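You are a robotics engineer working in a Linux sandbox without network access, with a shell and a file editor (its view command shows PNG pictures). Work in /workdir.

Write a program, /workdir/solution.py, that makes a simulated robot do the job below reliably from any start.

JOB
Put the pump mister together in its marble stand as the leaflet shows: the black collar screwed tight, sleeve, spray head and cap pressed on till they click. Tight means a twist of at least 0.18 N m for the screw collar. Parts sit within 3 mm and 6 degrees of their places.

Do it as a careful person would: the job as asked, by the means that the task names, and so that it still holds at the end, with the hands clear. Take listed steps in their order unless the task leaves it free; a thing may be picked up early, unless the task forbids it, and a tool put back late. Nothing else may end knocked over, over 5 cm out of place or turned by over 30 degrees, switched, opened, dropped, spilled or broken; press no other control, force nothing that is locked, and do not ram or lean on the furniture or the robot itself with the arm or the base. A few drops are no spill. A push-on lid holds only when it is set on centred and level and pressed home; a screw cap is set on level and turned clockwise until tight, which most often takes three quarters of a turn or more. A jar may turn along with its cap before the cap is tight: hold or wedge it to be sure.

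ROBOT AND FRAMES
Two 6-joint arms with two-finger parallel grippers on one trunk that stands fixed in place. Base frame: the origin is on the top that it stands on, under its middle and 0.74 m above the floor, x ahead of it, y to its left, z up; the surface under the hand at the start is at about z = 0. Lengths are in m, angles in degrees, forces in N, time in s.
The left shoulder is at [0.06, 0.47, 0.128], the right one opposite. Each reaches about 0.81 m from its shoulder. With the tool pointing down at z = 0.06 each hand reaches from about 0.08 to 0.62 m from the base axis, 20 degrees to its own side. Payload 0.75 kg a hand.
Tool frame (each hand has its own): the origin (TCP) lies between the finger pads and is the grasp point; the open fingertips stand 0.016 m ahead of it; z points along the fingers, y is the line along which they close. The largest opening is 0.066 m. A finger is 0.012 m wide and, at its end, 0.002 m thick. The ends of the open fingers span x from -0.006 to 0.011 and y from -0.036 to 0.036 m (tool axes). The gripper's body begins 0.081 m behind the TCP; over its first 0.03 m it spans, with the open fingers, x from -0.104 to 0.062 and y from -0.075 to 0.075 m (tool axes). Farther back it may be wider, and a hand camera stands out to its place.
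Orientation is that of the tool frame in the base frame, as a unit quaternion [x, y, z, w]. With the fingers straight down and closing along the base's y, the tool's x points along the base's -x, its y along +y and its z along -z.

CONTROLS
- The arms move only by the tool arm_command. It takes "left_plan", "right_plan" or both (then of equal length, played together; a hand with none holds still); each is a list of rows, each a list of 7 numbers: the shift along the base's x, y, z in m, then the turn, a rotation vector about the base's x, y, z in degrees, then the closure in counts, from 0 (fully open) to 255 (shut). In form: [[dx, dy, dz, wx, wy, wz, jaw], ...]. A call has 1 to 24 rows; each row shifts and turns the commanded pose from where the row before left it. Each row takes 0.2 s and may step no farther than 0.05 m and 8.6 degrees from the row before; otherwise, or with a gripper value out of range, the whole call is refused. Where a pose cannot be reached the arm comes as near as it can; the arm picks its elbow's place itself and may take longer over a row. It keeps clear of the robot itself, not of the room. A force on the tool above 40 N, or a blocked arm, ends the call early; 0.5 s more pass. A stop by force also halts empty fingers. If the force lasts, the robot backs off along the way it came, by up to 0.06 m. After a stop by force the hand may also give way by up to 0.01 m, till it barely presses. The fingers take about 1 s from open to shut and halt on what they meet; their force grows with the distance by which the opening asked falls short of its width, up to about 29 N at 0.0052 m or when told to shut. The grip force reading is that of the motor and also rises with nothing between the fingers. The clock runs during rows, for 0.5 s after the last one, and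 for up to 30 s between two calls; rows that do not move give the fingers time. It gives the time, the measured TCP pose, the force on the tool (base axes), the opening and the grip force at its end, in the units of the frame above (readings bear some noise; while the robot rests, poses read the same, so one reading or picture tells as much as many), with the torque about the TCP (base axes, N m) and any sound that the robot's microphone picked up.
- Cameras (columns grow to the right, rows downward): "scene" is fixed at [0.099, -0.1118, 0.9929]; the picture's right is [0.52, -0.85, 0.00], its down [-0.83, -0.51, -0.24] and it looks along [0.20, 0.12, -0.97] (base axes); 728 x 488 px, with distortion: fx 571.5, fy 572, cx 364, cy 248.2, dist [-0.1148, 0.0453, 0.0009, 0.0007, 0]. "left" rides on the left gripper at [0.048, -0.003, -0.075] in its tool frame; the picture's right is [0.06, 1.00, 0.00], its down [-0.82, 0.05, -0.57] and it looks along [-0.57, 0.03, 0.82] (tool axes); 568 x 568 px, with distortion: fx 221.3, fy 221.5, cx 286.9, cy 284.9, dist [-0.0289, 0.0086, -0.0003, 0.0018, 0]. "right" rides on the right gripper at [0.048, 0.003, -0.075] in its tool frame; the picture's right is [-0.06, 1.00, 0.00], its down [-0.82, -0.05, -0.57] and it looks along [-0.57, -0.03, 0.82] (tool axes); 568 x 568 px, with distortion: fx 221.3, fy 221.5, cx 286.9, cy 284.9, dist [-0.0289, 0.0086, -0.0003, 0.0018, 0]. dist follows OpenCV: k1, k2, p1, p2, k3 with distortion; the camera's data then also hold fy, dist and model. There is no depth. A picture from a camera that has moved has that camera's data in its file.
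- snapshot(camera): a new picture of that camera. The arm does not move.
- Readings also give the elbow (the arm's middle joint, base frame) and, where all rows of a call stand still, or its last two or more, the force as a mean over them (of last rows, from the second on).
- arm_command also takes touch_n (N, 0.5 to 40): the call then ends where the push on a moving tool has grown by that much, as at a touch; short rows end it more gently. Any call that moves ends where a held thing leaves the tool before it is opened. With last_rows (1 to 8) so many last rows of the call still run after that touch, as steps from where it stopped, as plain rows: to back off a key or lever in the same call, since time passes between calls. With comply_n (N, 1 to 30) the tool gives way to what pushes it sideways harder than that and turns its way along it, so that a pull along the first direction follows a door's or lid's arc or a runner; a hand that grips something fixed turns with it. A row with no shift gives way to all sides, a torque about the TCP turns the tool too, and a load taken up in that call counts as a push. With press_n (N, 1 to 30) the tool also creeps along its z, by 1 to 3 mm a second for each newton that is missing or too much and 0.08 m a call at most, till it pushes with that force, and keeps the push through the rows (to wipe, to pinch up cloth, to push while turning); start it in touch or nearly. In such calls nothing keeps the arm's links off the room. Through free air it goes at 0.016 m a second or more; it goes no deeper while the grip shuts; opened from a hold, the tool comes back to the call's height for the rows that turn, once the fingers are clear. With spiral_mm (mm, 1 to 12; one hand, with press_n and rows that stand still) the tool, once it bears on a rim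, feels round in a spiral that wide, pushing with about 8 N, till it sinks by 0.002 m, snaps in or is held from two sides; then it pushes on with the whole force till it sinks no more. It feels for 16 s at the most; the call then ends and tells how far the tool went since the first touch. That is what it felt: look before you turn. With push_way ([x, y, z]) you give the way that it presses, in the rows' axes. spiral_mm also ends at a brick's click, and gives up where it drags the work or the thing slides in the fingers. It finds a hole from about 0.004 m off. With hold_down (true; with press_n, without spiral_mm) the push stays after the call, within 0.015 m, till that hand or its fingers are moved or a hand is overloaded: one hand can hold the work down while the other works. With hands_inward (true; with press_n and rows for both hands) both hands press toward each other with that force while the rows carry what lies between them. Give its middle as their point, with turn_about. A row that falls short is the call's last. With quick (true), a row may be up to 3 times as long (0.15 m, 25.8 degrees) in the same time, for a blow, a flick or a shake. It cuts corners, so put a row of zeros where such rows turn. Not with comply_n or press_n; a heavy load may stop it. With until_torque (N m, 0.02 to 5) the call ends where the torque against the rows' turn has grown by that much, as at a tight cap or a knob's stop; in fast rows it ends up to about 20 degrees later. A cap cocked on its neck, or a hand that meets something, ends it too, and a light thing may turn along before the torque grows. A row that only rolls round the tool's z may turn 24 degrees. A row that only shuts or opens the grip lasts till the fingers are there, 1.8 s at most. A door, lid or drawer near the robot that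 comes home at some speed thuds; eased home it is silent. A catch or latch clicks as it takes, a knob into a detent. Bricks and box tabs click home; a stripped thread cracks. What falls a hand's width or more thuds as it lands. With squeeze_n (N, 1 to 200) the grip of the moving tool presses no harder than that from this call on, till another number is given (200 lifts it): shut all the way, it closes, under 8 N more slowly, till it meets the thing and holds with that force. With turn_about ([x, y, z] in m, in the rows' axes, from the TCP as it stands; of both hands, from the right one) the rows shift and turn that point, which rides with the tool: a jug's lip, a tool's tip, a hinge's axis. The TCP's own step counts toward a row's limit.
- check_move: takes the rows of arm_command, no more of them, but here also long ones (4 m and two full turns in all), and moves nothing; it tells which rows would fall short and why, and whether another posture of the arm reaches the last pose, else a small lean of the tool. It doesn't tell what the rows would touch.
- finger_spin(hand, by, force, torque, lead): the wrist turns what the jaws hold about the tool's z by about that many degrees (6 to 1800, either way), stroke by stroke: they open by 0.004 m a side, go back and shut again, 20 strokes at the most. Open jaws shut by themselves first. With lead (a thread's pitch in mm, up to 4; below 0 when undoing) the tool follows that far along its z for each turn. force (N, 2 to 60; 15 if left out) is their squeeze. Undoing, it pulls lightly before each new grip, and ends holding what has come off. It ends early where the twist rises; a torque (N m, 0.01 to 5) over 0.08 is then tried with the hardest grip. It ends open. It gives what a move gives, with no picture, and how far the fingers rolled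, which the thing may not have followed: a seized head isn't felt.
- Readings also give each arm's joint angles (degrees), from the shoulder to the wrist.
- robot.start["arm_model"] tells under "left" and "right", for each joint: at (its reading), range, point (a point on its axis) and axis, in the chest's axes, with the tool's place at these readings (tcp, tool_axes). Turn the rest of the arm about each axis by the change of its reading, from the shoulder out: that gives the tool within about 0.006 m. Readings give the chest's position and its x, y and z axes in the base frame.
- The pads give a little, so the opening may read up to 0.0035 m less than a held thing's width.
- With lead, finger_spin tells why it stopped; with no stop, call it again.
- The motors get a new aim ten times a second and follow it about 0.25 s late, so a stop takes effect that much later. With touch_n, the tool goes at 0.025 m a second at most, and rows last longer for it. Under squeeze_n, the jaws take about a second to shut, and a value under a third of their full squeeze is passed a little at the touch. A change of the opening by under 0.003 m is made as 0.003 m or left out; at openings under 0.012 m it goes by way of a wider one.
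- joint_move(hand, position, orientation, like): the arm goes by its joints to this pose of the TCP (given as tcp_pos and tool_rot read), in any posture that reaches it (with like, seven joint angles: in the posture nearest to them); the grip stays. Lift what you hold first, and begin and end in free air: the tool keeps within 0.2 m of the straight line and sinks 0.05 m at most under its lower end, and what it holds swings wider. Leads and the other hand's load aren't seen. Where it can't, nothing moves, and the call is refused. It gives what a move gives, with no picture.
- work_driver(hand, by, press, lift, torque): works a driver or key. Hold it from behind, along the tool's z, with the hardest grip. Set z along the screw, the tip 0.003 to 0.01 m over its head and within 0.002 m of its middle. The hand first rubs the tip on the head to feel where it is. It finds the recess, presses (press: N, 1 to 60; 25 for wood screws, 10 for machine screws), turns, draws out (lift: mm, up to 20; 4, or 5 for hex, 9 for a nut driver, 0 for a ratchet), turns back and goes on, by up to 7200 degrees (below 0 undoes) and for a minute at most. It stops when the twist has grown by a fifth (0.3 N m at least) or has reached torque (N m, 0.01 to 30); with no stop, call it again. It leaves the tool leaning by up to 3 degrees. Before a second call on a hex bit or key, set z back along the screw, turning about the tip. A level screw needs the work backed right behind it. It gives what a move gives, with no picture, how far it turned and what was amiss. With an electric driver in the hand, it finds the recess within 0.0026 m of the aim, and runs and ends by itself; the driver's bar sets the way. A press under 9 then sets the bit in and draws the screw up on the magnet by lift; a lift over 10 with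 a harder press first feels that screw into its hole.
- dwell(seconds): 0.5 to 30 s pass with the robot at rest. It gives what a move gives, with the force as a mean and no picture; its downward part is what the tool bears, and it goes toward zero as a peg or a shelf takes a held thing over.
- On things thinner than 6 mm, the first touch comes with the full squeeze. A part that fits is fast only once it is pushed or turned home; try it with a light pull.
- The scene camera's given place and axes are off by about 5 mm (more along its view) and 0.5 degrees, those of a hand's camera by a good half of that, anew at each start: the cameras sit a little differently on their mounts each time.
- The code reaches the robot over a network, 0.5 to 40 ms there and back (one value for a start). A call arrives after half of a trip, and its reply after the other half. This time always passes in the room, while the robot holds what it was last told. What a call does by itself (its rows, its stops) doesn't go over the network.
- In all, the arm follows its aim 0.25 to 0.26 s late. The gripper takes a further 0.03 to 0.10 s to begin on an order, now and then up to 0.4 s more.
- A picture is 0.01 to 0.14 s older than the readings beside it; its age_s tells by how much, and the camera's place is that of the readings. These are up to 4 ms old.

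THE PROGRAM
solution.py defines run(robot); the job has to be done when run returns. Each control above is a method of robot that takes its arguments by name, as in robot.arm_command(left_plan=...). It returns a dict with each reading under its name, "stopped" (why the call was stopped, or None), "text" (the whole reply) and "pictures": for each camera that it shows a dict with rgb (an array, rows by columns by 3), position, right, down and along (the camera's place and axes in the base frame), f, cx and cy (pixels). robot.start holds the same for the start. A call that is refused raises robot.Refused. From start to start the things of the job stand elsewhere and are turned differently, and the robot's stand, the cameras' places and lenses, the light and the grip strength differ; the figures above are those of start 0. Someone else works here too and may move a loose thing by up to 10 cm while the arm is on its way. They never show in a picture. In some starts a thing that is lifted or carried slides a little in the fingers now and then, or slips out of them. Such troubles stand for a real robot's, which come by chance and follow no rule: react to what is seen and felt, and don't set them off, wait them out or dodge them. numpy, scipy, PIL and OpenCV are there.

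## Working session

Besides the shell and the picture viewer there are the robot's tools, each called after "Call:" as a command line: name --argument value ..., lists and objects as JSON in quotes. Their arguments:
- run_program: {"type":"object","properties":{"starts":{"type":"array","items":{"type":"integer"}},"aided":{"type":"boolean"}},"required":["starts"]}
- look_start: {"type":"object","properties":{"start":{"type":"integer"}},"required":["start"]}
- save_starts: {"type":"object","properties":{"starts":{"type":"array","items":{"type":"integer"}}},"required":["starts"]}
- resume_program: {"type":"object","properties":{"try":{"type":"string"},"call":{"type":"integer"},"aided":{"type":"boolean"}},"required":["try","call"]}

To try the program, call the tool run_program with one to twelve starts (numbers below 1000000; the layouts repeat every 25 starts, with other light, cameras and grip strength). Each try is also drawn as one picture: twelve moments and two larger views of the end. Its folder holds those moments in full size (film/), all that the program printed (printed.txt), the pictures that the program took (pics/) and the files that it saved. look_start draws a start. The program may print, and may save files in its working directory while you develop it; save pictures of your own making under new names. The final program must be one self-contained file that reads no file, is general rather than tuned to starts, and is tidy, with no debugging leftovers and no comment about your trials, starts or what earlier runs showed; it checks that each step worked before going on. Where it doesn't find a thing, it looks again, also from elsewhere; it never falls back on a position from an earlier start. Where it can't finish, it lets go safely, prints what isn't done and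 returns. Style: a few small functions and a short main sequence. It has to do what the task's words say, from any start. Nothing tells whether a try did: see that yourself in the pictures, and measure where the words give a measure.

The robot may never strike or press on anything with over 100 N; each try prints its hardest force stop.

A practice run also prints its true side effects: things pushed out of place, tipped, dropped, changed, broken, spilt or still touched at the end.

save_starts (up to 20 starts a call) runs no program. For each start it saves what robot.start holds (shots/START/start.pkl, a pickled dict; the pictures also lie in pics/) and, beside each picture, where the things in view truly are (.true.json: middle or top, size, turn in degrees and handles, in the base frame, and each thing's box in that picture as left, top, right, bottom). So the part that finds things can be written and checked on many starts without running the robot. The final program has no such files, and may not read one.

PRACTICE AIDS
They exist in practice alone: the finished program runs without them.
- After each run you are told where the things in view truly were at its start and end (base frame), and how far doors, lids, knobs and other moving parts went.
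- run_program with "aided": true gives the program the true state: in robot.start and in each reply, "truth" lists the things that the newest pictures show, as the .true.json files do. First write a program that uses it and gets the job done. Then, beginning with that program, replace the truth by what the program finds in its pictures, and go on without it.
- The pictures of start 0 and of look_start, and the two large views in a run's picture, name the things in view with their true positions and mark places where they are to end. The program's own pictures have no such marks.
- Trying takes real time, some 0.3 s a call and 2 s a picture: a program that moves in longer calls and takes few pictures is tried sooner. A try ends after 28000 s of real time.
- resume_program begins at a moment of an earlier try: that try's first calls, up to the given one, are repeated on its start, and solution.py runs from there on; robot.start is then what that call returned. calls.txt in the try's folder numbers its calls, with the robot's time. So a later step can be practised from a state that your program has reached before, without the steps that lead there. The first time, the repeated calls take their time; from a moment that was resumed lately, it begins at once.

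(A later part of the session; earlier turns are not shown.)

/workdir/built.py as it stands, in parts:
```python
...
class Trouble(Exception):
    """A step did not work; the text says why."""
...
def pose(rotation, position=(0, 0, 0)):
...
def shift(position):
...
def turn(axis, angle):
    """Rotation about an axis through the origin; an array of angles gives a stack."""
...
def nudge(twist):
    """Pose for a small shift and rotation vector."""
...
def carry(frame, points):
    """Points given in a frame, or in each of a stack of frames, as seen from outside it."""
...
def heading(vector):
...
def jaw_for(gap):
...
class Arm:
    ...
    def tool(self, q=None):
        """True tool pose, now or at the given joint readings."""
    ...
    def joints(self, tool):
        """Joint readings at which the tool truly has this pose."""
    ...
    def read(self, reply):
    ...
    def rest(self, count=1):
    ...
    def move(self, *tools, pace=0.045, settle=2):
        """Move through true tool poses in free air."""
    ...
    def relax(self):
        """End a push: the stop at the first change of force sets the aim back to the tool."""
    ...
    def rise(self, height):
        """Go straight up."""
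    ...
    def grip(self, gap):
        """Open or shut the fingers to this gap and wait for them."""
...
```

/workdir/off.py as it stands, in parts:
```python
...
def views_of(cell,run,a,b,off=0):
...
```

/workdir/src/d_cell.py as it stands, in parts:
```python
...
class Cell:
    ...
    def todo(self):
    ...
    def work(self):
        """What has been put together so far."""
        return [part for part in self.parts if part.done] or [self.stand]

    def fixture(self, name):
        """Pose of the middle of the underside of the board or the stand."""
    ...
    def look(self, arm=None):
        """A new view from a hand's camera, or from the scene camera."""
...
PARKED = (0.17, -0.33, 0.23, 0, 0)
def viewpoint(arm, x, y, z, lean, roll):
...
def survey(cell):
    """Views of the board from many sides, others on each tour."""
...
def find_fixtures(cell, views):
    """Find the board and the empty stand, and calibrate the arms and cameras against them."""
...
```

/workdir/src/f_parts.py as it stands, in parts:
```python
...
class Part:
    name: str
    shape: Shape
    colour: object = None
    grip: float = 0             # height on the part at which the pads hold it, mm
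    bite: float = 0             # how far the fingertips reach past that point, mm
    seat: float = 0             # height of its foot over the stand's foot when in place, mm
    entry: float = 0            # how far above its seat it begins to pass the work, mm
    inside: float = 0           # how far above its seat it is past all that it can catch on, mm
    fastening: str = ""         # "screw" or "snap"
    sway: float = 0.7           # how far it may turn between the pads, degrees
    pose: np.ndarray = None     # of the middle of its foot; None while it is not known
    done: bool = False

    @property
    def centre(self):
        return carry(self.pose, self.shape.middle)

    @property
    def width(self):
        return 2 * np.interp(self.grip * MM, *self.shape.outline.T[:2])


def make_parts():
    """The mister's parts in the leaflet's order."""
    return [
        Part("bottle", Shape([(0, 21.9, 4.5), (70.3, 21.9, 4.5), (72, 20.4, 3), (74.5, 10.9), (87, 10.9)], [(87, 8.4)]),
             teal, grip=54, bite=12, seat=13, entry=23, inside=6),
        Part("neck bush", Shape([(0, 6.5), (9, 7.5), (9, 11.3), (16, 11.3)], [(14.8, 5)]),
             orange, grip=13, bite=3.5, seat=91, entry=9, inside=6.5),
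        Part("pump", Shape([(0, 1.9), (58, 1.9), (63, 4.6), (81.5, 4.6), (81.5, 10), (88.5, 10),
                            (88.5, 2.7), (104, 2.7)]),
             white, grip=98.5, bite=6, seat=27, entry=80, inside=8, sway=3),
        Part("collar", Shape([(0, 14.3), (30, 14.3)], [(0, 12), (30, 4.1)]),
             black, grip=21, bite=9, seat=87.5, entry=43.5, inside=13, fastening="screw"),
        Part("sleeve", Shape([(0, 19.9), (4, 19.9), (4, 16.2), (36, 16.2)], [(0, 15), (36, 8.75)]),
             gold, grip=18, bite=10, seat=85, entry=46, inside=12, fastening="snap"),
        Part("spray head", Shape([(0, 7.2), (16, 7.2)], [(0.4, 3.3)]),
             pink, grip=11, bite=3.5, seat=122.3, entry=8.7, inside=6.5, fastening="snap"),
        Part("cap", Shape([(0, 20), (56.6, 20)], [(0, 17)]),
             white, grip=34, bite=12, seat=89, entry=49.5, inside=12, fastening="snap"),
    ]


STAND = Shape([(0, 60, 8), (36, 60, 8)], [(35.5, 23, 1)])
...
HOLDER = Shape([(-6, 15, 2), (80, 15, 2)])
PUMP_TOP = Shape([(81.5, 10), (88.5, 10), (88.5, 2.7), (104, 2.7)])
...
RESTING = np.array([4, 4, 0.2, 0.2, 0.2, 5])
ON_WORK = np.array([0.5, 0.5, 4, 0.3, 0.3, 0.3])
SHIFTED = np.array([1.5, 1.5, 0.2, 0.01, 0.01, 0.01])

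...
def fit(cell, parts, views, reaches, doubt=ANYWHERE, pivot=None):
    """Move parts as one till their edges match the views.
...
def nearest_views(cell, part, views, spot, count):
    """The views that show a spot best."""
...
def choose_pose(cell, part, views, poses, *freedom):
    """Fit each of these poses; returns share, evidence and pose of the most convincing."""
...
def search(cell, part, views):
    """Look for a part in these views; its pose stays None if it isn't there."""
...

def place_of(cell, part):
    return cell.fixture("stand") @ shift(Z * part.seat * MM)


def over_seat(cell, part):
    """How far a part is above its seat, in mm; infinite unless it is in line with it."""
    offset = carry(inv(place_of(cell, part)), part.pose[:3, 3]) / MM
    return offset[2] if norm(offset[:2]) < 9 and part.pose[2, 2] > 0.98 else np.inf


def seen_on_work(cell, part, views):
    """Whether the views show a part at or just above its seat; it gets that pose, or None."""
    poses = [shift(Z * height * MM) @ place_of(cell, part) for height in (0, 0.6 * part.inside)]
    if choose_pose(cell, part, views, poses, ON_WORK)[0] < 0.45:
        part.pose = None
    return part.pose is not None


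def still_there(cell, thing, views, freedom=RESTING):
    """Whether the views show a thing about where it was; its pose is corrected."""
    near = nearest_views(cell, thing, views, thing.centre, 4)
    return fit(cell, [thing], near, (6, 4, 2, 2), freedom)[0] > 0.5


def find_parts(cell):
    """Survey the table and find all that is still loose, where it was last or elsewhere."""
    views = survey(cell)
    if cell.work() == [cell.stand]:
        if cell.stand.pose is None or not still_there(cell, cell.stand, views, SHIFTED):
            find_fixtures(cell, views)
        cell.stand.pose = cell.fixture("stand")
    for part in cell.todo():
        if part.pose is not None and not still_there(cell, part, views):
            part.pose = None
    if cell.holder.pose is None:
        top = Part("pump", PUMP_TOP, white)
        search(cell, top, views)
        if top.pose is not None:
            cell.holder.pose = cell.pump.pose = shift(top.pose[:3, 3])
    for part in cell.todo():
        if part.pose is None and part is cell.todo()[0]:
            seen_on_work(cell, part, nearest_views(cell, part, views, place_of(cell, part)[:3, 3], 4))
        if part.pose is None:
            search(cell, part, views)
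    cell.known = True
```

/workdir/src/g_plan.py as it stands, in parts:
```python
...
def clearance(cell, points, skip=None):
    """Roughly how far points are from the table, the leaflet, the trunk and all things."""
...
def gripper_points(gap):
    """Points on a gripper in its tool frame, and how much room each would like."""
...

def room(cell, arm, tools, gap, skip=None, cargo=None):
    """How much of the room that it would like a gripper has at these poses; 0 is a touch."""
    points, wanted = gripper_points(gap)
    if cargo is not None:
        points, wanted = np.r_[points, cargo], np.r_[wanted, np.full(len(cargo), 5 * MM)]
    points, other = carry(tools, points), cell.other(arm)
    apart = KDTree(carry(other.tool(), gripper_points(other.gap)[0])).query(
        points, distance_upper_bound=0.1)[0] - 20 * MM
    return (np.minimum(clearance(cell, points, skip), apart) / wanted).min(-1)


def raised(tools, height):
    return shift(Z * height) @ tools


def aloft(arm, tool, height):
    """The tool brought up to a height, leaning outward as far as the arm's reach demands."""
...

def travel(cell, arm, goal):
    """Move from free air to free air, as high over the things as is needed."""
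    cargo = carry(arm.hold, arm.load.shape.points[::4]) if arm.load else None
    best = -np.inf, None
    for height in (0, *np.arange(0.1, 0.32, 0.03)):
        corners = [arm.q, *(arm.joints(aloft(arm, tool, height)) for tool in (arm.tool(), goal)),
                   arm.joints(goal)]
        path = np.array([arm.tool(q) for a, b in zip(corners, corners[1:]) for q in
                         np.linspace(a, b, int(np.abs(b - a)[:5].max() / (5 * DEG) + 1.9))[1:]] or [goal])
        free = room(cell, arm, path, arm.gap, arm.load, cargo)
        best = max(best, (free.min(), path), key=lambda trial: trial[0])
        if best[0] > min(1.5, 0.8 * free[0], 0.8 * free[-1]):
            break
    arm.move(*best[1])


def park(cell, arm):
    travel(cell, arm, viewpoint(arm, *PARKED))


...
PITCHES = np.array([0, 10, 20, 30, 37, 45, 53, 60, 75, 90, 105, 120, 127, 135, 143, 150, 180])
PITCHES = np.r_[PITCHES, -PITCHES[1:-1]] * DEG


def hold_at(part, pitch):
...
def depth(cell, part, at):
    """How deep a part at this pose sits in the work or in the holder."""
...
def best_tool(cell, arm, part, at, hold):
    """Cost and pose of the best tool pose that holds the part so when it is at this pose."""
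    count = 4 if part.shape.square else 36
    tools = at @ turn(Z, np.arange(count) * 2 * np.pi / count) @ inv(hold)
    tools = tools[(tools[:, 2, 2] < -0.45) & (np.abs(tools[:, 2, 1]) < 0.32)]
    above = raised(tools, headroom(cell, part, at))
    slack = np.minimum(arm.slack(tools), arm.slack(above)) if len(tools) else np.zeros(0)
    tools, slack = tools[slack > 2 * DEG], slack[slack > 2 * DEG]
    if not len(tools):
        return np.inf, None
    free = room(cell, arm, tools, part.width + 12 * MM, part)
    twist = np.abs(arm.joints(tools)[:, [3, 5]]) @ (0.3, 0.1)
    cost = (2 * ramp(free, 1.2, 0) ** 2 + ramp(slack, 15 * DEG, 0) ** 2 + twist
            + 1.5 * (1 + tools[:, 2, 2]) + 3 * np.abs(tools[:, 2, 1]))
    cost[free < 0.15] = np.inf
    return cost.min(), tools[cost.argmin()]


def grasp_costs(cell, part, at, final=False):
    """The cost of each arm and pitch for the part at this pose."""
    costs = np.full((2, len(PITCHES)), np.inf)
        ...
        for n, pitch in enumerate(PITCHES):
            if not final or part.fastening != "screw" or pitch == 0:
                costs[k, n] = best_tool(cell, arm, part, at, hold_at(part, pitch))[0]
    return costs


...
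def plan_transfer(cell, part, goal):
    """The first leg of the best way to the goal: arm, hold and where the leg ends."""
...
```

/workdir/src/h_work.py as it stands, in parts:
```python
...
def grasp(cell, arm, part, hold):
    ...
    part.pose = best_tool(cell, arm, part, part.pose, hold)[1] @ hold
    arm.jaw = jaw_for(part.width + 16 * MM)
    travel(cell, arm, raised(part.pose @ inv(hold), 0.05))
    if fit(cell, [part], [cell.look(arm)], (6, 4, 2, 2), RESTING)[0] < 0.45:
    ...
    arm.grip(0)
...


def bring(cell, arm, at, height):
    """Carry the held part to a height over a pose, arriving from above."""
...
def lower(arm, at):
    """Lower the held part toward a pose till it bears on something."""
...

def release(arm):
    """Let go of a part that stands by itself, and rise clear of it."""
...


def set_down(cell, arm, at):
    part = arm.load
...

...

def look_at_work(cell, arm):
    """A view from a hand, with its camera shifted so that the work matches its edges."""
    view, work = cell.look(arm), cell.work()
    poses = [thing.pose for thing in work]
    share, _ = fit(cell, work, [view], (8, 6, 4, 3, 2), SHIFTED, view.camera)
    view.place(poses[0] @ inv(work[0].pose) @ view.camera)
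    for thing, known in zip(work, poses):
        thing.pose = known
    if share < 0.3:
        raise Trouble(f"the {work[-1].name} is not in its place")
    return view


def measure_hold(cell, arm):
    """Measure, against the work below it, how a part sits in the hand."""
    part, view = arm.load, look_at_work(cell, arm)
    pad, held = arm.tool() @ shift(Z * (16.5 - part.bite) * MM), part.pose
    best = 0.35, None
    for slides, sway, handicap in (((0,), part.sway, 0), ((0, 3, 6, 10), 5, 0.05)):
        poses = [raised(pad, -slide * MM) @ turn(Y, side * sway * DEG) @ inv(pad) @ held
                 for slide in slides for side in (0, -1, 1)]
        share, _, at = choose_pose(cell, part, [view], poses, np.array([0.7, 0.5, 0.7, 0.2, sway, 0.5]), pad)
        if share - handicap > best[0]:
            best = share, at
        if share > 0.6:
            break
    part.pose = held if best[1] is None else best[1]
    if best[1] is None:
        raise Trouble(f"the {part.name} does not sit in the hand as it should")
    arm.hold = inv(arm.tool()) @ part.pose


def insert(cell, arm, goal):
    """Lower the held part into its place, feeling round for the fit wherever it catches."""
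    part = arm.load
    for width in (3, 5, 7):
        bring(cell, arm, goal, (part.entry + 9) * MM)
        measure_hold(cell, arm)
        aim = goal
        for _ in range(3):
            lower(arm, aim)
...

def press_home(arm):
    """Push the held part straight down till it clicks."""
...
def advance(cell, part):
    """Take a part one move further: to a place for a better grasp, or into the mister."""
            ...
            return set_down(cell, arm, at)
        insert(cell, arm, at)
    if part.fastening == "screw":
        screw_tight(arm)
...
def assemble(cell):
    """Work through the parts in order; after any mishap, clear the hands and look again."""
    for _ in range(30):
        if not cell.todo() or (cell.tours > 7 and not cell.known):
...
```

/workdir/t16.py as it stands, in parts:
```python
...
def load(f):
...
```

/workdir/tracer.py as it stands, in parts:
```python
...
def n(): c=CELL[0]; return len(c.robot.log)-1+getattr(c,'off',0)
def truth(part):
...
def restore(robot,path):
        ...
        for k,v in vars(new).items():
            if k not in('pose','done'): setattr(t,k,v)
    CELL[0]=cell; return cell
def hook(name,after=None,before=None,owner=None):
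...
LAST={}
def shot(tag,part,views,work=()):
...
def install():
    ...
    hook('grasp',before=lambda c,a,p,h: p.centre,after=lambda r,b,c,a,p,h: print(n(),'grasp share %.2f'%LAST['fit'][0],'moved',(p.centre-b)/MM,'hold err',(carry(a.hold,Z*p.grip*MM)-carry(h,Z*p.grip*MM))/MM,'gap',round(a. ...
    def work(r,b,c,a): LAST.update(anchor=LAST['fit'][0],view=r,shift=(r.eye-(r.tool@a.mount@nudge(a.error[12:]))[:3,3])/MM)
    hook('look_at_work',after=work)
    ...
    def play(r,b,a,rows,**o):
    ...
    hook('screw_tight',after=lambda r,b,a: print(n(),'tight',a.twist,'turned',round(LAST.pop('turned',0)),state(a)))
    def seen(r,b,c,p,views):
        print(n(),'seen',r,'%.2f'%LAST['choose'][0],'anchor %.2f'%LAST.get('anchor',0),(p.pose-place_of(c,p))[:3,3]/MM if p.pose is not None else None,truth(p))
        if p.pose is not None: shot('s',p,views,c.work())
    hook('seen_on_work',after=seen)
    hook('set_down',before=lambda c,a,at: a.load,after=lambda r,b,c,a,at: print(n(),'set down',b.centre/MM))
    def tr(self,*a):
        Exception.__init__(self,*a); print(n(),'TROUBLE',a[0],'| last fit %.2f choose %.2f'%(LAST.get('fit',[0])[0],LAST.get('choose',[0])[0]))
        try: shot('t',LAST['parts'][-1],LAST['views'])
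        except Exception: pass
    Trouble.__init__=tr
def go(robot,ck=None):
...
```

```bash
cd /workdir; cp -r src old/src_029; cat > ed.py <<'EOF'
def sub(f,a,b):
    f='/workdir/src/'+f; s=open(f).read(); assert s.count(a)==1,(f,a,s.count(a)); open(f,'w').write(s.replace(a,b))
def span(f,a,b,new):
    f='/workdir/src/'+f; s=open(f).read(); assert s.count(a)==1,(f,a,s.count(a)); i=s.index(a); j=s.index(b,i+1) if b else len(s); open(f,'w').write(s[:i]+new+s[j:])
EOF
python3 - <<'EOF'
from ed import *
sub('d_cell.py','''        """What has been put together so far."""
        return [part for part in self.parts if part.done] or [self.stand]
''','''        """The stand and what has been put together in it so far."""
        return [self.stand] + [part for part in self.parts if part.done]
''')
f='f_parts.py'
sub(f,'''    done: bool = False
''','''    fast: bool = False          # it has clicked or come tight
    done: bool = False
''')
sub(f,'''SHIFTED = np.array([1.5, 1.5, 0.2, 0.01, 0.01, 0.01])''','''SHIFTED = np.array([1.5, 1.5, 0.5, 0.01, 0.01, 0.7])''')
sub(f,'teal, grip=54, bite=12, seat=13, entry=23, inside=6)','teal, grip=54, bite=12, seat=13, entry=23, inside=6, sway=1.5)')
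span(f,'def place_of(',None,'''def place_of(cell, part):
    return cell.stand.pose @ shift(Z * part.seat * MM)


def over_seat(cell, part):
    """How far a part is above its seat, in mm; infinite unless it is in line with it."""
    offset = carry(inv(place_of(cell, part)), part.pose[:3, 3]) / MM
    return offset[2] if norm(offset[:2]) < 9 and part.pose[2, 2] > 0.98 else np.inf


def match_work(cell, views, reaches, doubt):
    """Move the work from where it was surveyed to where these views show it, if they do."""
    cell.stand.pose = cell.fixture("stand")
    for part in cell.work()[1:]:
        part.pose = place_of(cell, part)
    return fit(cell, cell.work(), views, reaches, doubt)[0] > 0.4


def check_seat(cell, part, views):
    """Look for a part on the work; it is done if it is on its seat, and fast if it has to be."""
    known = part.pose
    poses = [shift(Z * height * MM) @ place_of(cell, part) for height in (0, 0.6 * part.inside)]
    if choose_pose(cell, part, views, poses, ON_WORK)[0] < 0.45:
        part.pose = known
    elif abs(over_seat(cell, part)) < (2.5 * part.fast if part.fastening else 5):
        part.pose, part.done = place_of(cell, part), True
    return part.done


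def find_work(cell, views):
    """Find the stand, and see anew how far the mister has got."""
    if cell.guess:
        cell.work()[-1].done = False
        near = nearest_views(cell, cell.stand, views, cell.stand.centre, 6)
        if match_work(cell, near, (15, 10, 6, 4, 2, 2), RESTING):
            cell.guess["stand"], cell.error[45:] = cell.stand.pose, 0
            return all(check_seat(cell, part, near) for part in cell.todo())
    find_fixtures(cell, views)
    cell.stand.pose = cell.fixture("stand")


def find_parts(cell):
    """Survey the table and find all that is still loose, where it was last or elsewhere."""
    views = survey(cell)
    find_work(cell, views)
    for part in cell.todo():
        if part.pose is not None:
            near = nearest_views(cell, part, views, part.centre, 4)
            if fit(cell, [part], near, (6, 4, 2, 2), RESTING)[0] < 0.55:
                part.pose = None
    if cell.holder.pose is None:
        top = Part("pump", PUMP_TOP, white)
        search(cell, top, views)
        if top.pose is not None:
            cell.holder.pose = cell.pump.pose = shift(top.pose[:3, 3])
    for part in cell.todo():
        if part.pose is None:
            search(cell, part, views)
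    cell.known = True
''')
f='g_plan.py'
span(f,'def room(','def raised(','''def room(cell, arm, points, skip):
    """How far points of a hand are from everything else, the parked other hand included."""
    other = carry(viewpoint(cell.other(arm), *PARKED), gripper_points(MAX_GAP)[0])
    apart = KDTree(other).query(points, distance_upper_bound=0.1)[0] - 20 * MM
    return np.minimum(clearance(cell, points, skip), apart)


''')
span(f,'def travel(','def park(','''def way_through(arm, corners, step):
    """Tool poses along a path of joint angles, so many degrees apart."""
    return np.array([arm.tool(q) for a, b in zip(corners, corners[1:])
                     for q in np.linspace(a, b, int(np.abs(b - a) @ (1, 1, 1, 0.4, 0.4, 0.3) / DEG / step + 1.95))[1:]]
                    or [arm.tool(corners[-1])])


def travel(cell, arm, goal):
    """Move from free air to free air, as high over the things as it takes to stay well clear."""
    points = gripper_points(arm.gap)[0]
    if arm.load:
        points = np.r_[points, carry(arm.hold, arm.load.shape.points[::4])]
    ends = carry(np.array([arm.tool(), goal]), points)
    room_at_ends, best = room(cell, arm, ends, arm.load), (-np.inf, None)
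    for height in (0, *np.arange(0.1, 0.32, 0.03)):
        corners = [arm.q, *(arm.joints(aloft(arm, tool, height)) for tool in (arm.tool(), goal)),
                   arm.joints(goal)]
        path = carry(way_through(arm, corners, 3), points)
        wanted = (0.8 * room_at_ends + 0.3 * norm((path[:, None] - ends)[..., :2], axis=-1)).min(1)
        spare = (room(cell, arm, path, arm.load) - np.minimum(wanted, 0.022)).min()
        if spare > best[0] + 1 * MM:
            best = spare, corners
        if spare > -1 * MM:
            break
    arm.move(*way_through(arm, best[1], 9))


''')
sub(f,'''    free = room(cell, arm, tools, part.width + 12 * MM, part)
''','''    points, wanted = gripper_points(part.width + 12 * MM)
    free = (room(cell, arm, carry(tools, points), part) / wanted).min(-1)
''')
sub(f,'''            if not final or part.fastening != "screw" or pitch == 0:
''','''            if not final or abs(pitch) <= STEEPEST[part.fastening]:
''')
sub(f,'''PITCHES = np.r_[PITCHES, -PITCHES[1:-1]] * DEG
''','''PITCHES = np.r_[PITCHES, -PITCHES[1:-1]] * DEG
STEEPEST = {"": np.pi, "snap": 40 * DEG, "screw": 0}    # pitch with which a part can be fastened
''')
f='h_work.py'
sub(f,'''    arm.jaw = jaw_for(part.width + 16 * MM)
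''','''    arm.grip(part.width + 16 * MM)
''')
span(f,'def release(','def set_down(','''def release(cell, arm):
    """Let go of a part that stands by itself, and rise clear of it and of what it stands on."""
    arm.relax()
    part, arm.load = arm.load, None
    arm.grip(part.width + 18 * MM)
    below = [part] + (cell.work() if depth(cell, part, part.pose) else [])
    top = max(carry(thing.pose, thing.shape.points)[:, 2].max() for thing in below)
    arm.rise(max(top - arm.tool()[2, 3], 0) + 0.034)


''')
s=open('/workdir/src/h_work.py').read().replace('release(arm)','release(cell, arm)'); open('/workdir/src/h_work.py','w').write(s)
span(f,'def look_at_work(','def press_home(','''def look_at_work(cell, arm):
    """A view from a hand; the work is taken to be exactly where that hand sees it."""
    view = cell.look(arm)
    if not match_work(cell, [view], (8, 6, 4, 3, 2), SHIFTED):
        raise Trouble("the stand is no longer where it was")
    return view


def measure_hold(cell, arm):
    """Measure how a part sits in the hand, and where the work below it is."""
    part, view = arm.load, look_at_work(cell, arm)
    pad, held = arm.tool() @ shift(Z * (16.5 - part.bite) * MM), part.pose
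    best = 0.3, None
    for slides, sway, handicap in (((0,), part.sway, 0), ((3, 6, 10), 3 * part.sway, 0.07)):
        poses = [raised(pad, -slide * MM) @ turn(Y, side * sway * DEG) @ inv(pad) @ held
                 for slide in slides for side in (0, -1, 1)]
        share, _, at = choose_pose(cell, part, [view], poses, np.array([1, 1, 0.9, 0.2, sway, 0.5]), pad)
        if share - handicap > best[0]:
            best = share, at
        if share > 0.65:
            break
    part.pose = held if best[1] is None else best[1]
    if best[1] is None:
        raise Trouble(f"the {part.name} does not sit in the hand as it should")
    arm.hold = inv(arm.tool()) @ part.pose


def insert(cell, arm, spin):
    """Lower the held part, turned so, into its place, feeling round for the fit where it catches."""
    part = arm.load
    for width in (3, 5, 7):
        bring(cell, arm, place_of(cell, part) @ spin, (part.entry + 9) * MM)
        measure_hold(cell, arm)
        aim = place_of(cell, part) @ spin
        for _ in range(3):
            lower(arm, aim)
            if over_seat(cell, part) < part.inside or arm.clicked:
                return
            if arm.play(arm.rest(3), spiral_mm=width, press_n=8, push_way=[0, 0, -1]):
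                break
            aim[:2, 3] = part.pose[:2, 3]
        if over_seat(cell, part) < part.inside or arm.clicked:
            return
        arm.relax()
        arm.rise((part.entry + 15 - min(over_seat(cell, part), part.entry)) * MM)
    raise Trouble(f"the {part.name} does not go into its place")


''')
sub(f,'''        insert(cell, arm, at)
''','''        insert(cell, arm, inv(goal) @ at)
''')
sub(f,'''    release(cell, arm)
    if not seen_on_work(cell, part, [look_at_work(cell, arm)]) or over_seat(cell, part) > 5:
        raise Trouble(f"the {part.name} is not seen on its seat")
    part.pose, part.done = goal, True
''','''    part.fast = True
    release(cell, arm)
    if not check_seat(cell, part, [look_at_work(cell, arm)]):
        raise Trouble(f"the {part.name} is not seen on its seat")
''')
sub(f,'''                find_parts(cell)
            advance(cell, cell.todo()[0])
''','''                find_parts(cell)
            else:
                advance(cell, cell.todo()[0])
''')
sub(f,'for _ in range(30):','for _ in range(40):')
s=open('tracer.py').read()
s=s.replace("if k not in('pose','done'): setattr(t,k,v)","if k not in('pose','done','fast'): setattr(t,k,v)\n    cell.stand.shape=STAND; cell.holder.shape=HOLDER")
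s=s.replace("shift=(r.eye-(r.tool@a.mount@nudge(a.error[12:]))[:3,3])/MM)","shift=(c.stand.pose-c.fixture('stand'))[:3,3]/MM)")
i=s.index("    def seen(r,b"); j=s.index("    hook('set_down'")
s=s[:i]+'''    def seen(r,b,c,p,views):
        at=LAST['choose'][2]; print(n(),'seen',p.name,r,'%.2f'%LAST['choose'][0],'anchor %.2f'%LAST.get('anchor',0),(at-place_of(c,p))[:3,3]/MM,truth(p))
        P=p.pose; p.pose=at; shot('s',p,views,c.work()[:-1]); p.pose=P
    hook('check_seat',after=seen)
    def premeas(c,a):
        if not hasattr(c.robot,'_r'): return
        for x in c.arms: x.reply={k:v for k,v in x.reply.items() if k!='pictures'}
        c.at=n(); pickle.dump((c,a.side),open(f'ms_{n()+1}.pkl','wb'))
    hook('measure_hold',before=premeas)
'''+s[j:]
open('tracer.py','w').write(s)
EOF
python3 -c "import tracer"; cat > t19.py <<'EOF'
from off import *
cell=at('029_start1',319); arm=cell.right; p=cell.todo()[0]
a,hold,t=plan_transfer(cell,p,place_of(cell,p)); tool=best_tool(cell,a,p,p.pose,hold)[1]
arm.move=lambda *tools: print((np.array(tools)[:,:3,3]/MM).round())
t0=time.time(); travel(cell,arm,raised(tool,.05)); print(time.time()-t0)
cell=at('029_start1',325); vs=views_of(cell,'029_start1',326,372); t0=time.time(); print(find_work(cell,vs),cell.stand.pose[:3,3]/MM,heading(cell.stand.pose[:3,0])/DEG,[p.name for p in cell.todo()],time.time()-t0)
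for p in cell.parts: p.fast=True
print(find_work(cell,vs),cell.stand.pose[:3,3]/MM,heading(cell.stand.pose[:3,0])/DEG,[p.name for p in cell.todo()],time.time()-t0)
for run,ck in (('029_start0',150),('029_start11',301),('029_start11',352),('029_start1',67)):
    cell=at(run,ck); p=cell.todo()[0]; t0=time.time(); a,hold,t=plan_transfer(cell,p,place_of(cell,p)); print(p.name,a.side,round(np.arctan2(-hold[0,2],-hold[2,2])/DEG),t[:3,3]/MM,t[2,2],time.time()-t0)
EOF
python3 t19.py
```

```text
[[346. -54. 190.]
 [321. -44. 190.]
 [295. -37. 191.]
 [270. -30. 191.]
 [244. -26. 190.]
 [218. -23. 190.]
 [219. -20. 155.]
 [219. -20. 120.]
 [218. -23.  86.]]
0.061438560485839844
False [339.13 -59.96  12.25] -3.299603491568474 ['sleeve', 'spray head', 'cap'] 1.9785802364349365
False [339.12 -59.88  12.43] -3.353787874035102 ['collar', 'sleeve', 'spray head', 'cap'] 3.519418954849243
collar right 0 [340.06 -60.32  99.5 ] 1.0 0.12963056564331055
spray head right -135 [ 304.52 -178.58   19.2 ] 2.220446049250313e-16 1.9695382118225098
spray head right 60 [232.9    1.59  12.  ] 1.0 1.926499366760254
neck bush left 20 [342.85 -56.58 103.  ] 0.9999999999999999 0.2582547664642334
```

```bash
cd /workdir; python3 - <<'EOF'
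from ed import *
span('f_parts.py','def find_work(','def find_parts(','''def find_work(cell, views):
    """Find the stand, and see how far the mister has got."""
    near = cell.guess and nearest_views(cell, cell.stand, views, cell.stand.centre, 6)
    if near and match_work(cell, near, (15, 10, 6, 4, 2, 2), RESTING):
        x, y, _ = cell.stand.pose[:3, 3]
        cell.guess["stand"] = shift([x, y, BOARD_SIZE[2]]) @ turn(Z, heading(cell.stand.pose[:3, 0]))
        cell.error[45:] = 0
        check_seat(cell, cell.todo()[0], near)
    elif cell.work() == [cell.stand]:
        find_fixtures(cell, views)
        cell.stand.pose = cell.fixture("stand")


''')
EOF
python3 -c "import tracer"; cat > summ.py <<'EOF'
import sys,glob,re
for d in sorted(glob.glob(f'/workdir/runs/{sys.argv[1]}*'),key=lambda d:int(d.split('start')[1])):
    L=open(d+'/dev.txt').read().split('\n'); print('---',d.split('/')[-1],[l for l in L if l.startswith(('Not done','calls'))])
    part=''; k=0
    for l in L:
        if '== advance' in l: part=l.split('advance ')[1].split(' clock')[0]
        o=None
        if 'TROUBLE' in l or 'HEARD' in l or 'Error' in l or 'Traceback' in l: o=l[:150]
        elif 'SPIRAL' in l: o=l[:75]+' '+l[-32:]
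        elif 'plan' in l and 'stopover' in l: o='    '+part+l[3:60]
        elif 'measured' in l:
            d=[float(x) for x in re.search(r' d \[(.*?)\]',l).group(1).split()]
            if float(l.split()[2])<.4 or max(map(abs,d))>2.5: o=l[:200]
        elif ' seen ' in l and 'False' in l and float(re.search(r'False (\S+)',l).group(1))>.3: o=l[:150]
        elif 'tight' in l and not 1000<int(l.split()[4])<1200: o=l[:100]
        if o:
            k+=1
            if k<int(sys.argv[2] if len(sys.argv)>2 else 14): print(o)
EOF
```

```text
(no output)
```

Call:
run_program --starts '[1,2,4,6,7,8,9,10,11,12]' --aided true

```text
start 1: the program ran to its end; ended at 506 s after 340 calls; force stops 0; side effects: none; picture: runs/030_start1/film.png
truly, at the start (base frame, m): square mister bottle middle [0.214, 0.062, 0.056], turned -13.0 degrees; neck bush middle [0.482, 0.107, 0.02], turned 78.0 degrees; spray pump middle [0.425, 0.065, 0.07], turned 90.0 degrees; screw collar middle [0.228, -0.25, 0.027], turned 67.0 degrees; gold sleeve middle [0.448, -0.108, 0.03], turned 97.0 degrees; spray head middle [0.215, -0.029, 0.02], turned 151.0 degrees; tall mister cap middle [0.47, -0.036, 0.041], turned -106.0 degrees; marble mister stand middle [0.34, -0.06, 0.03], turned -90.0 degrees; mister work board middle [0.35, -0.06, 0.049], turned -90.0 degrees; mister leaflet middle [0.61, -0.06, 0.133], turned -90.0 degrees
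truly, at the end (base frame, m): square mister bottle middle [0.34, -0.06, 0.069], turned 0.0 degrees; neck bush middle [0.34, -0.061, 0.111], turned 97.0 degrees; spray pump middle [0.34, -0.061, 0.091], turned 65.0 degrees; screw collar middle [0.34, -0.06, 0.114], turned 71.0 degrees; gold sleeve middle [0.34, -0.06, 0.115], turned 101.0 degrees; tall mister cap middle [0.34, -0.06, 0.13], turned -87.0 degrees; black sock tray middle [0.285, -0.525, 0.018], turned -90.0 degrees; marble mister stand middle [0.34, -0.06, 0.03], turned -90.0 degrees; mister work board middle [0.35, -0.06, 0.049], turned -90.0 degrees

start 2: the program ran to its end; ended at 604 s after 389 calls; force stops 0; side effects: none; picture: runs/030_start2/film.png
truly, at the start (base frame, m): square mister bottle middle [0.368, 0.206, 0.044], turned 169.0 degrees; neck bush middle [0.342, 0.065, 0.02], turned -1.0 degrees; spray pump middle [0.425, 0.065, 0.07], turned 90.0 degrees; screw collar middle [0.224, -0.262, 0.027], turned 151.0 degrees; gold sleeve middle [0.451, -0.125, 0.03], turned -112.0 degrees; spray head middle [0.296, -0.16, 0.02], turned 134.0 degrees; tall mister cap middle [0.403, 0.117, 0.041], turned -60.0 degrees; marble mister stand middle [0.34, -0.06, 0.03], turned -90.0 degrees; mister work board middle [0.35, -0.06, 0.049], turned -90.0 degrees; mister leaflet middle [0.61, -0.06, 0.133], turned -90.0 degrees
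truly, at the end (base frame, m): square mister bottle middle [0.34, -0.06, 0.069], turned 90.0 degrees; gold sleeve middle [0.34, -0.06, 0.115], turned -123.0 degrees; tall mister cap middle [0.34, -0.06, 0.13], turned -70.0 degrees; black sock tray middle [0.285, -0.525, 0.018], turned -90.0 degrees; marble mister stand middle [0.34, -0.06, 0.03], turned -90.0 degrees; mister work board middle [0.35, -0.06, 0.049], turned -90.0 degrees

start 4: the program ran to its end; ended at 566 s after 354 calls; force stops 0; side effects: none; picture: runs/030_start4/film.png
truly, at the start (base frame, m): square mister bottle middle [0.312, 0.243, 0.022], turned -146.0 degrees; neck bush middle [0.434, -0.03, 0.02], turned 100.0 degrees; spray pump middle [0.425, 0.065, 0.07], turned 90.0 degrees; screw collar middle [0.282, 0.087, 0.027], turned 49.0 degrees; gold sleeve middle [0.377, 0.041, 0.03], turned 178.0 degrees; spray head middle [0.299, -0.323, 0.008], turned 105.0 degrees; tall mister cap middle [0.38, -0.16, 0.041], turned 71.0 degrees; marble mister stand middle [0.34, -0.06, 0.03], turned -90.0 degrees; mister work board middle [0.35, -0.06, 0.049], turned -90.0 degrees; mister leaflet middle [0.61, -0.06, 0.133], turned -90.0 degrees
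truly, at the end (base frame, m): square mister bottle middle [0.34, -0.061, 0.069], turned 90.0 degrees; spray pump middle [0.339, -0.061, 0.091], turned 80.0 degrees; screw collar middle [0.34, -0.061, 0.114], turned 6.0 degrees; gold sleeve middle [0.34, -0.061, 0.115], turned 134.0 degrees; tall mister cap middle [0.34, -0.061, 0.13], turned 107.0 degrees; black sock tray middle [0.285, -0.525, 0.018], turned -90.0 degrees; marble mister stand middle [0.34, -0.06, 0.03], turned -90.0 degrees; mister work board middle [0.35, -0.06, 0.049], turned -90.0 degrees

start 6: the program ran to its end; ended at 533 s after 347 calls; force stops 0; side effects: none; picture: runs/030_start6/film.png
truly, at the start (base frame, m): square mister bottle middle [0.333, 0.198, 0.044], turned 73.0 degrees; neck bush middle [0.407, 0.027, 0.02], turned -164.0 degrees; spray pump middle [0.425, 0.065, 0.07], turned 90.0 degrees; screw collar middle [0.24, -0.2, 0.027], turned -155.0 degrees; gold sleeve middle [0.456, -0.166, 0.03], turned 84.0 degrees; spray head middle [0.229, -0.105, 0.02], turned 173.0 degrees; tall mister cap middle [0.36, -0.181, 0.041], turned 36.0 degrees; marble mister stand middle [0.34, -0.06, 0.03], turned -90.0 degrees; mister work board middle [0.35, -0.06, 0.049], turned -90.0 degrees; mister leaflet middle [0.616, -0.066, 0.133], turned -90.0 degrees; black sock tray middle [0.285, -0.525, 0.018], turned -90.0 degrees
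truly, at the end (base frame, m): square mister bottle middle [0.34, -0.06, 0.069], turned 0.0 degrees; neck bush middle [0.34, -0.061, 0.111], turned -174.0 degrees; spray pump middle [0.34, -0.061, 0.091], turned 82.0 degrees; screw collar middle [0.34, -0.06, 0.114], turned -169.0 degrees; gold sleeve middle [0.34, -0.06, 0.115], turned 98.0 degrees; spray head middle [0.34, -0.061, 0.142], turned 130.0 degrees; tall mister cap middle [0.34, -0.06, 0.13], turned 56.0 degrees; black sock tray middle [0.285, -0.525, 0.018], turned -90.0 degrees; marble mister stand middle [0.34, -0.06, 0.03], turned -90.0 degrees; mister work board middle [0.35, -0.06, 0.049], turned -90.0 degrees

start 7: the program ran to its end; ended at 645 s after 394 calls; force stops 0; side effects: none; picture: runs/030_start7/film.png
truly, at the start (base frame, m): square mister bottle middle [0.124, 0.032, 0.022], turned -137.0 degrees; neck bush middle [0.367, 0.157, 0.02], turned -103.0 degrees; spray pump middle [0.425, 0.065, 0.07], turned 90.0 degrees; screw collar middle [0.169, -0.268, 0.014], turned 92.0 degrees; gold sleeve middle [0.447, -0.046, 0.03], turned -60.0 degrees; spray head middle [0.384, -0.337, 0.008], turned 43.0 degrees; tall mister cap middle [0.471, -0.121, 0.041], turned -83.0 degrees; marble mister stand middle [0.34, -0.06, 0.03], turned -90.0 degrees; mister work board middle [0.35, -0.06, 0.049], turned -90.0 degrees; mister leaflet middle [0.61, -0.06, 0.133], turned -90.0 degrees; black sock tray middle [0.285, -0.525, 0.018], turned -90.0 degrees
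truly, at the end (base frame, m): square mister bottle middle [0.34, -0.06, 0.069], turned -180.0 degrees; neck bush middle [0.34, -0.06, 0.111], turned -120.0 degrees; spray pump middle [0.34, -0.06, 0.091], turned 81.0 degrees; screw collar middle [0.34, -0.06, 0.114], turned -153.0 degrees; gold sleeve middle [0.34, -0.06, 0.115], turned -115.0 degrees; tall mister cap middle [0.34, -0.06, 0.13], turned -96.0 degrees; black sock tray middle [0.285, -0.525, 0.018], turned -90.0 degrees; marble mister stand middle [0.34, -0.06, 0.03], turned -90.0 degrees; mister work board middle [0.35, -0.06, 0.049], turned -90.0 degrees

start 8: the program ran to its end; ended at 417 s after 275 calls; force stops 17, the hardest at 47 N; side effects: mister bottle is still touched; picture: runs/030_start8/film.png
truly, at the start (base frame, m): square mister bottle middle [0.303, 0.25, 0.022], turned 98.0 degrees; neck bush middle [0.48, -0.071, 0.02], turned -171.0 degrees; spray pump middle [0.425, 0.065, 0.07], turned 90.0 degrees; screw collar middle [0.248, -0.245, 0.027], turned 16.0 degrees; gold sleeve middle [0.434, -0.023, 0.03], turned 85.0 degrees; spray head middle [0.305, 0.059, 0.02], turned -24.0 degrees; tall mister cap middle [0.38, -0.235, 0.041], turned -96.0 degrees; marble mister stand middle [0.34, -0.06, 0.03], turned -90.0 degrees; mister work board middle [0.35, -0.06, 0.049], turned -90.0 degrees; mister leaflet middle [0.615, -0.073, 0.133], turned -90.0 degrees
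truly, at the end (base frame, m): square mister bottle middle [0.228, 0.011, 0.055], turned 46.0 degrees; neck bush middle [0.481, -0.073, 0.02], turned -171.0 degrees; spray pump middle [0.426, 0.062, 0.07], turned 89.0 degrees; screw collar middle [0.25, -0.247, 0.027], turned 16.0 degrees; gold sleeve middle [0.435, -0.025, 0.03], turned 86.0 degrees; spray head middle [0.306, 0.057, 0.02], turned -24.0 degrees; tall mister cap middle [0.382, -0.237, 0.041], turned -96.0 degrees; marble mister stand middle [0.341, -0.062, 0.03], turned -90.0 degrees; mister work board middle [0.351, -0.062, 0.049], turned -90.0 degrees; black sock tray middle [0.285, -0.525, 0.018], turned -90.0 degrees; mister leaflet middle [0.615, -0.073, 0.133], turned -90.0 degrees

start 9: the program ran to its end; ended at 1115 s after 675 calls; force stops 0; side effects: none; picture: runs/030_start9/film.png
truly, at the start (base frame, m): square mister bottle middle [0.22, 0.093, 0.056], turned 86.0 degrees; neck bush middle [0.482, 0.037, 0.02], turned -141.0 degrees; spray pump middle [0.425, 0.065, 0.07], turned 90.0 degrees; screw collar middle [0.168, -0.081, 0.015], turned 80.0 degrees; gold sleeve middle [0.385, -0.183, 0.03], turned 134.0 degrees; spray head middle [0.236, -0.195, 0.02], turned -118.0 degrees; tall mister cap middle [0.46, -0.138, 0.041], turned 152.0 degrees; marble mister stand middle [0.34, -0.06, 0.03], turned -90.0 degrees; mister work board middle [0.35, -0.06, 0.049], turned -90.0 degrees; mister leaflet middle [0.614, -0.051, 0.133], turned -90.0 degrees; black sock tray middle [0.285, -0.525, 0.018], turned -90.0 degrees
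truly, at the end (base frame, m): square mister bottle middle [0.341, -0.059, 0.069], turned 90.0 degrees; neck bush middle [0.341, -0.06, 0.111], turned -160.0 degrees; spray pump middle [0.341, -0.06, 0.091], turned 91.0 degrees; gold sleeve middle [0.341, -0.059, 0.115], turned 149.0 degrees; tall mister cap middle [0.341, -0.059, 0.13], turned 148.0 degrees; black sock tray middle [0.285, -0.525, 0.018], turned -90.0 degrees; marble mister stand middle [0.34, -0.06, 0.03], turned -90.0 degrees; mister work board middle [0.35, -0.06, 0.049], turned -90.0 degrees

start 10: the program ran to its end; ended at 976 s after 632 calls; force stops 0; side effects: none; picture: runs/030_start10/film.png
truly, at the start (base frame, m): square mister bottle middle [0.223, -0.18, 0.056], turned 68.0 degrees; neck bush middle [0.359, 0.165, 0.02], turned 107.0 degrees; spray pump middle [0.425, 0.065, 0.07], turned 90.0 degrees; screw collar middle [0.42, -0.322, 0.015], turned -131.0 degrees; gold sleeve middle [0.341, -0.183, 0.03], turned -146.0 degrees; spray head middle [0.212, -0.089, 0.02], turned -179.0 degrees; tall mister cap middle [0.452, -0.133, 0.041], turned 166.0 degrees; marble mister stand middle [0.34, -0.06, 0.03], turned -90.0 degrees; mister work board middle [0.35, -0.06, 0.049], turned -90.0 degrees; black sock tray middle [0.285, -0.525, 0.018], turned -90.0 degrees; mister leaflet middle [0.615, -0.079, 0.133], turned -90.0 degrees
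truly, at the end (base frame, m): square mister bottle middle [0.341, -0.06, 0.069], turned 90.0 degrees; spray pump middle [0.341, -0.06, 0.091], turned 82.0 degrees; screw collar middle [0.341, -0.06, 0.114], turned -97.0 degrees; gold sleeve middle [0.341, -0.06, 0.115], turned -105.0 degrees; spray head middle [0.336, -0.062, 0.148], turned 147.0 degrees; tall mister cap middle [0.452, -0.133, 0.041], turned 166.0 degrees; black sock tray middle [0.285, -0.525, 0.018], turned -90.0 degrees; marble mister stand middle [0.34, -0.06, 0.03], turned -90.0 degrees; mister work board middle [0.35, -0.06, 0.049], turned -90.0 degrees

start 11: the program ran to its end; ended at 898 s after 551 calls; force stops 0; side effects: none; picture: runs/030_start11/film.png
truly, at the start (base frame, m): square mister bottle middle [0.234, 0.156, 0.056], turned 123.0 degrees; neck bush middle [0.479, -0.155, 0.02], turned -178.0 degrees; spray pump middle [0.425, 0.065, 0.07], turned 90.0 degrees; screw collar middle [0.329, -0.334, 0.014], turned 178.0 degrees; gold sleeve middle [0.455, -0.08, 0.03], turned 34.0 degrees; spray head middle [0.164, -0.057, 0.008], turned 155.0 degrees; tall mister cap middle [0.39, -0.202, 0.041], turned -11.0 degrees; marble mister stand middle [0.34, -0.06, 0.03], turned -90.0 degrees; mister work board middle [0.35, -0.06, 0.049], turned -90.0 degrees; mister leaflet middle [0.608, -0.069, 0.133], turned -90.0 degrees
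truly, at the end (base frame, m): square mister bottle middle [0.34, -0.062, 0.069], turned 90.0 degrees; gold sleeve middle [0.34, -0.062, 0.115], turned 20.0 degrees; spray head middle [0.34, -0.062, 0.143], turned 122.0 degrees; tall mister cap middle [0.34, -0.062, 0.13], turned 14.0 degrees; black sock tray middle [0.285, -0.525, 0.018], turned -90.0 degrees; marble mister stand middle [0.341, -0.061, 0.03], turned -90.0 degrees; mister work board middle [0.35, -0.06, 0.049], turned -90.0 degrees

start 12: the program ran to its end; ended at 615 s after 389 calls; force stops 0; side effects: none; picture: runs/030_start12/film.png
truly, at the start (base frame, m): square mister bottle middle [0.38, 0.237, 0.022], turned -121.0 degrees; neck bush middle [0.431, 0.114, 0.02], turned 164.0 degrees; spray pump middle [0.425, 0.065, 0.07], turned 90.0 degrees; screw collar middle [0.242, -0.163, 0.027], turned 161.0 degrees; gold sleeve middle [0.439, -0.08, 0.03], turned 113.0 degrees; spray head middle [0.433, -0.308, 0.008], turned 170.0 degrees; tall mister cap middle [0.316, -0.204, 0.041], turned 31.0 degrees; marble mister stand middle [0.34, -0.06, 0.03], turned -90.0 degrees; mister work board middle [0.35, -0.06, 0.049], turned -90.0 degrees; mister leaflet middle [0.61, -0.06, 0.133], turned -90.0 degrees
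truly, at the end (base frame, m): square mister bottle middle [0.34, -0.06, 0.069], turned 0.0 degrees; neck bush middle [0.341, -0.06, 0.111], turned 178.0 degrees; spray pump middle [0.341, -0.061, 0.091], turned 83.0 degrees; screw collar middle [0.34, -0.06, 0.114], turned 147.0 degrees; gold sleeve middle [0.34, -0.06, 0.115], turned 154.0 degrees; spray head middle [0.341, -0.061, 0.143], turned 150.0 degrees; tall mister cap middle [0.34, -0.06, 0.13], turned 53.0 degrees; black sock tray middle [0.285, -0.525, 0.018], turned -90.0 degrees; marble mister stand middle [0.34, -0.06, 0.03], turned -90.0 degrees; mister work board middle [0.35, -0.06, 0.049], turned -90.0 degrees
```

```bash
cd /workdir; python3 summ.py 030 12
```

```text
--- 030_start1 ['Not done: nothing', 'calls 341 real 530']
--- 030_start2 ['Not done: nothing', 'calls 390 real 607']
55 measured 0.77 anchor 0.63 [-0.45  0.32 -0.14] d [ 0.5  -2.   -9.74] [-1.   -0.03  0.14] bottle off [ 0.08 -2.4  22.36] lean [-0.08  0.88] F 0.3 gap 42.9 | T [340, -60, 91] foot 47 tilt 2
78 TROUBLE the fingers met something on their way to the neck bush | last fit 0.86 choose 0.67
148 measured 0.39 anchor 0.56 [0.11 0.34 0.52] d [-0.86 -0.08 -0.01] [-0.8   0.69 -0.03] neck bush off [-1.54  0.45 17.27] lean [0.72 0.55] F 3.4 gap 21.1 | T [337, -61, 129] foot 120 tilt 2
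--- 030_start4 ['Not done: nothing', 'calls 355 real 591']
    collar plan left pitch 0 stopover [238.04   1.3   12.  ] up 1
--- 030_start6 ['Not done: nothing', 'calls 348 real 568']
123 measured 0.45 anchor 0.71 [ 0.5  -1.28  0.2 ] d [ 0.98 -2.91  0.78] [-1.19 -0.72 -0.01] pump off [ 0.64 -0.15 89.75] lean [-0.38  0.77] F 4.4 gap 4.7 | T [340, -59, 180] foot 128 tilt 1
295 SPIRAL 3 spray head off [0.21 1.68 2.11] lean [-0.59 -0.93] F 3.1 gap 1  com [[-0.0003, 0.0008, -0.005]]
--- 030_start7 ['Not done: nothing', 'calls 395 real 628']
    bottle plan left pitch -105 stopover [260.67  11.53  33.9 ] up 
139 measured 0.32 anchor 0.70 [-0.78 -0.82  0.28] d [-0.38 -1.61 -0.12] [ 0.   -0.19 -0.16] pump off [-0.56 -0.51 86.06] lean [ 0.03 -0.39] F 3.1 gap 4.5 | T [339, -59, 177] foot 125 tilt 0
    collar plan right pitch 53 stopover [233.84  -1.56  12.  ] up 1
298 SPIRAL 3 sleeve off [1.58 1.21 2.29] lean [-0.82 -0.72] F 4.3 gap 32.3  com [[0.0012, -0.0001, -0.0268]]
--- 030_start8 ['calls 276 real 490']
54 TROUBLE the bottle does not sit in the hand as it should | last fit 0.16 choose 0.37
59 TROUBLE the left arm was stopped in row 3 (left hand): the force on the tool passed its limit at 47 N (the readings are from after the stop); the cTraceback (most recent call last):
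  File "/workdir/summ.py", line 12, in <module>
    d=[float(x) for x in re.search(r' d \[(.*?)\]',l).group(1).split()]
                         ^^^^^^^^^^^^^^^^^^^^^^^^^^^^^^^^^^
AttributeError: 'NoneType' object has no attribute 'group'
```

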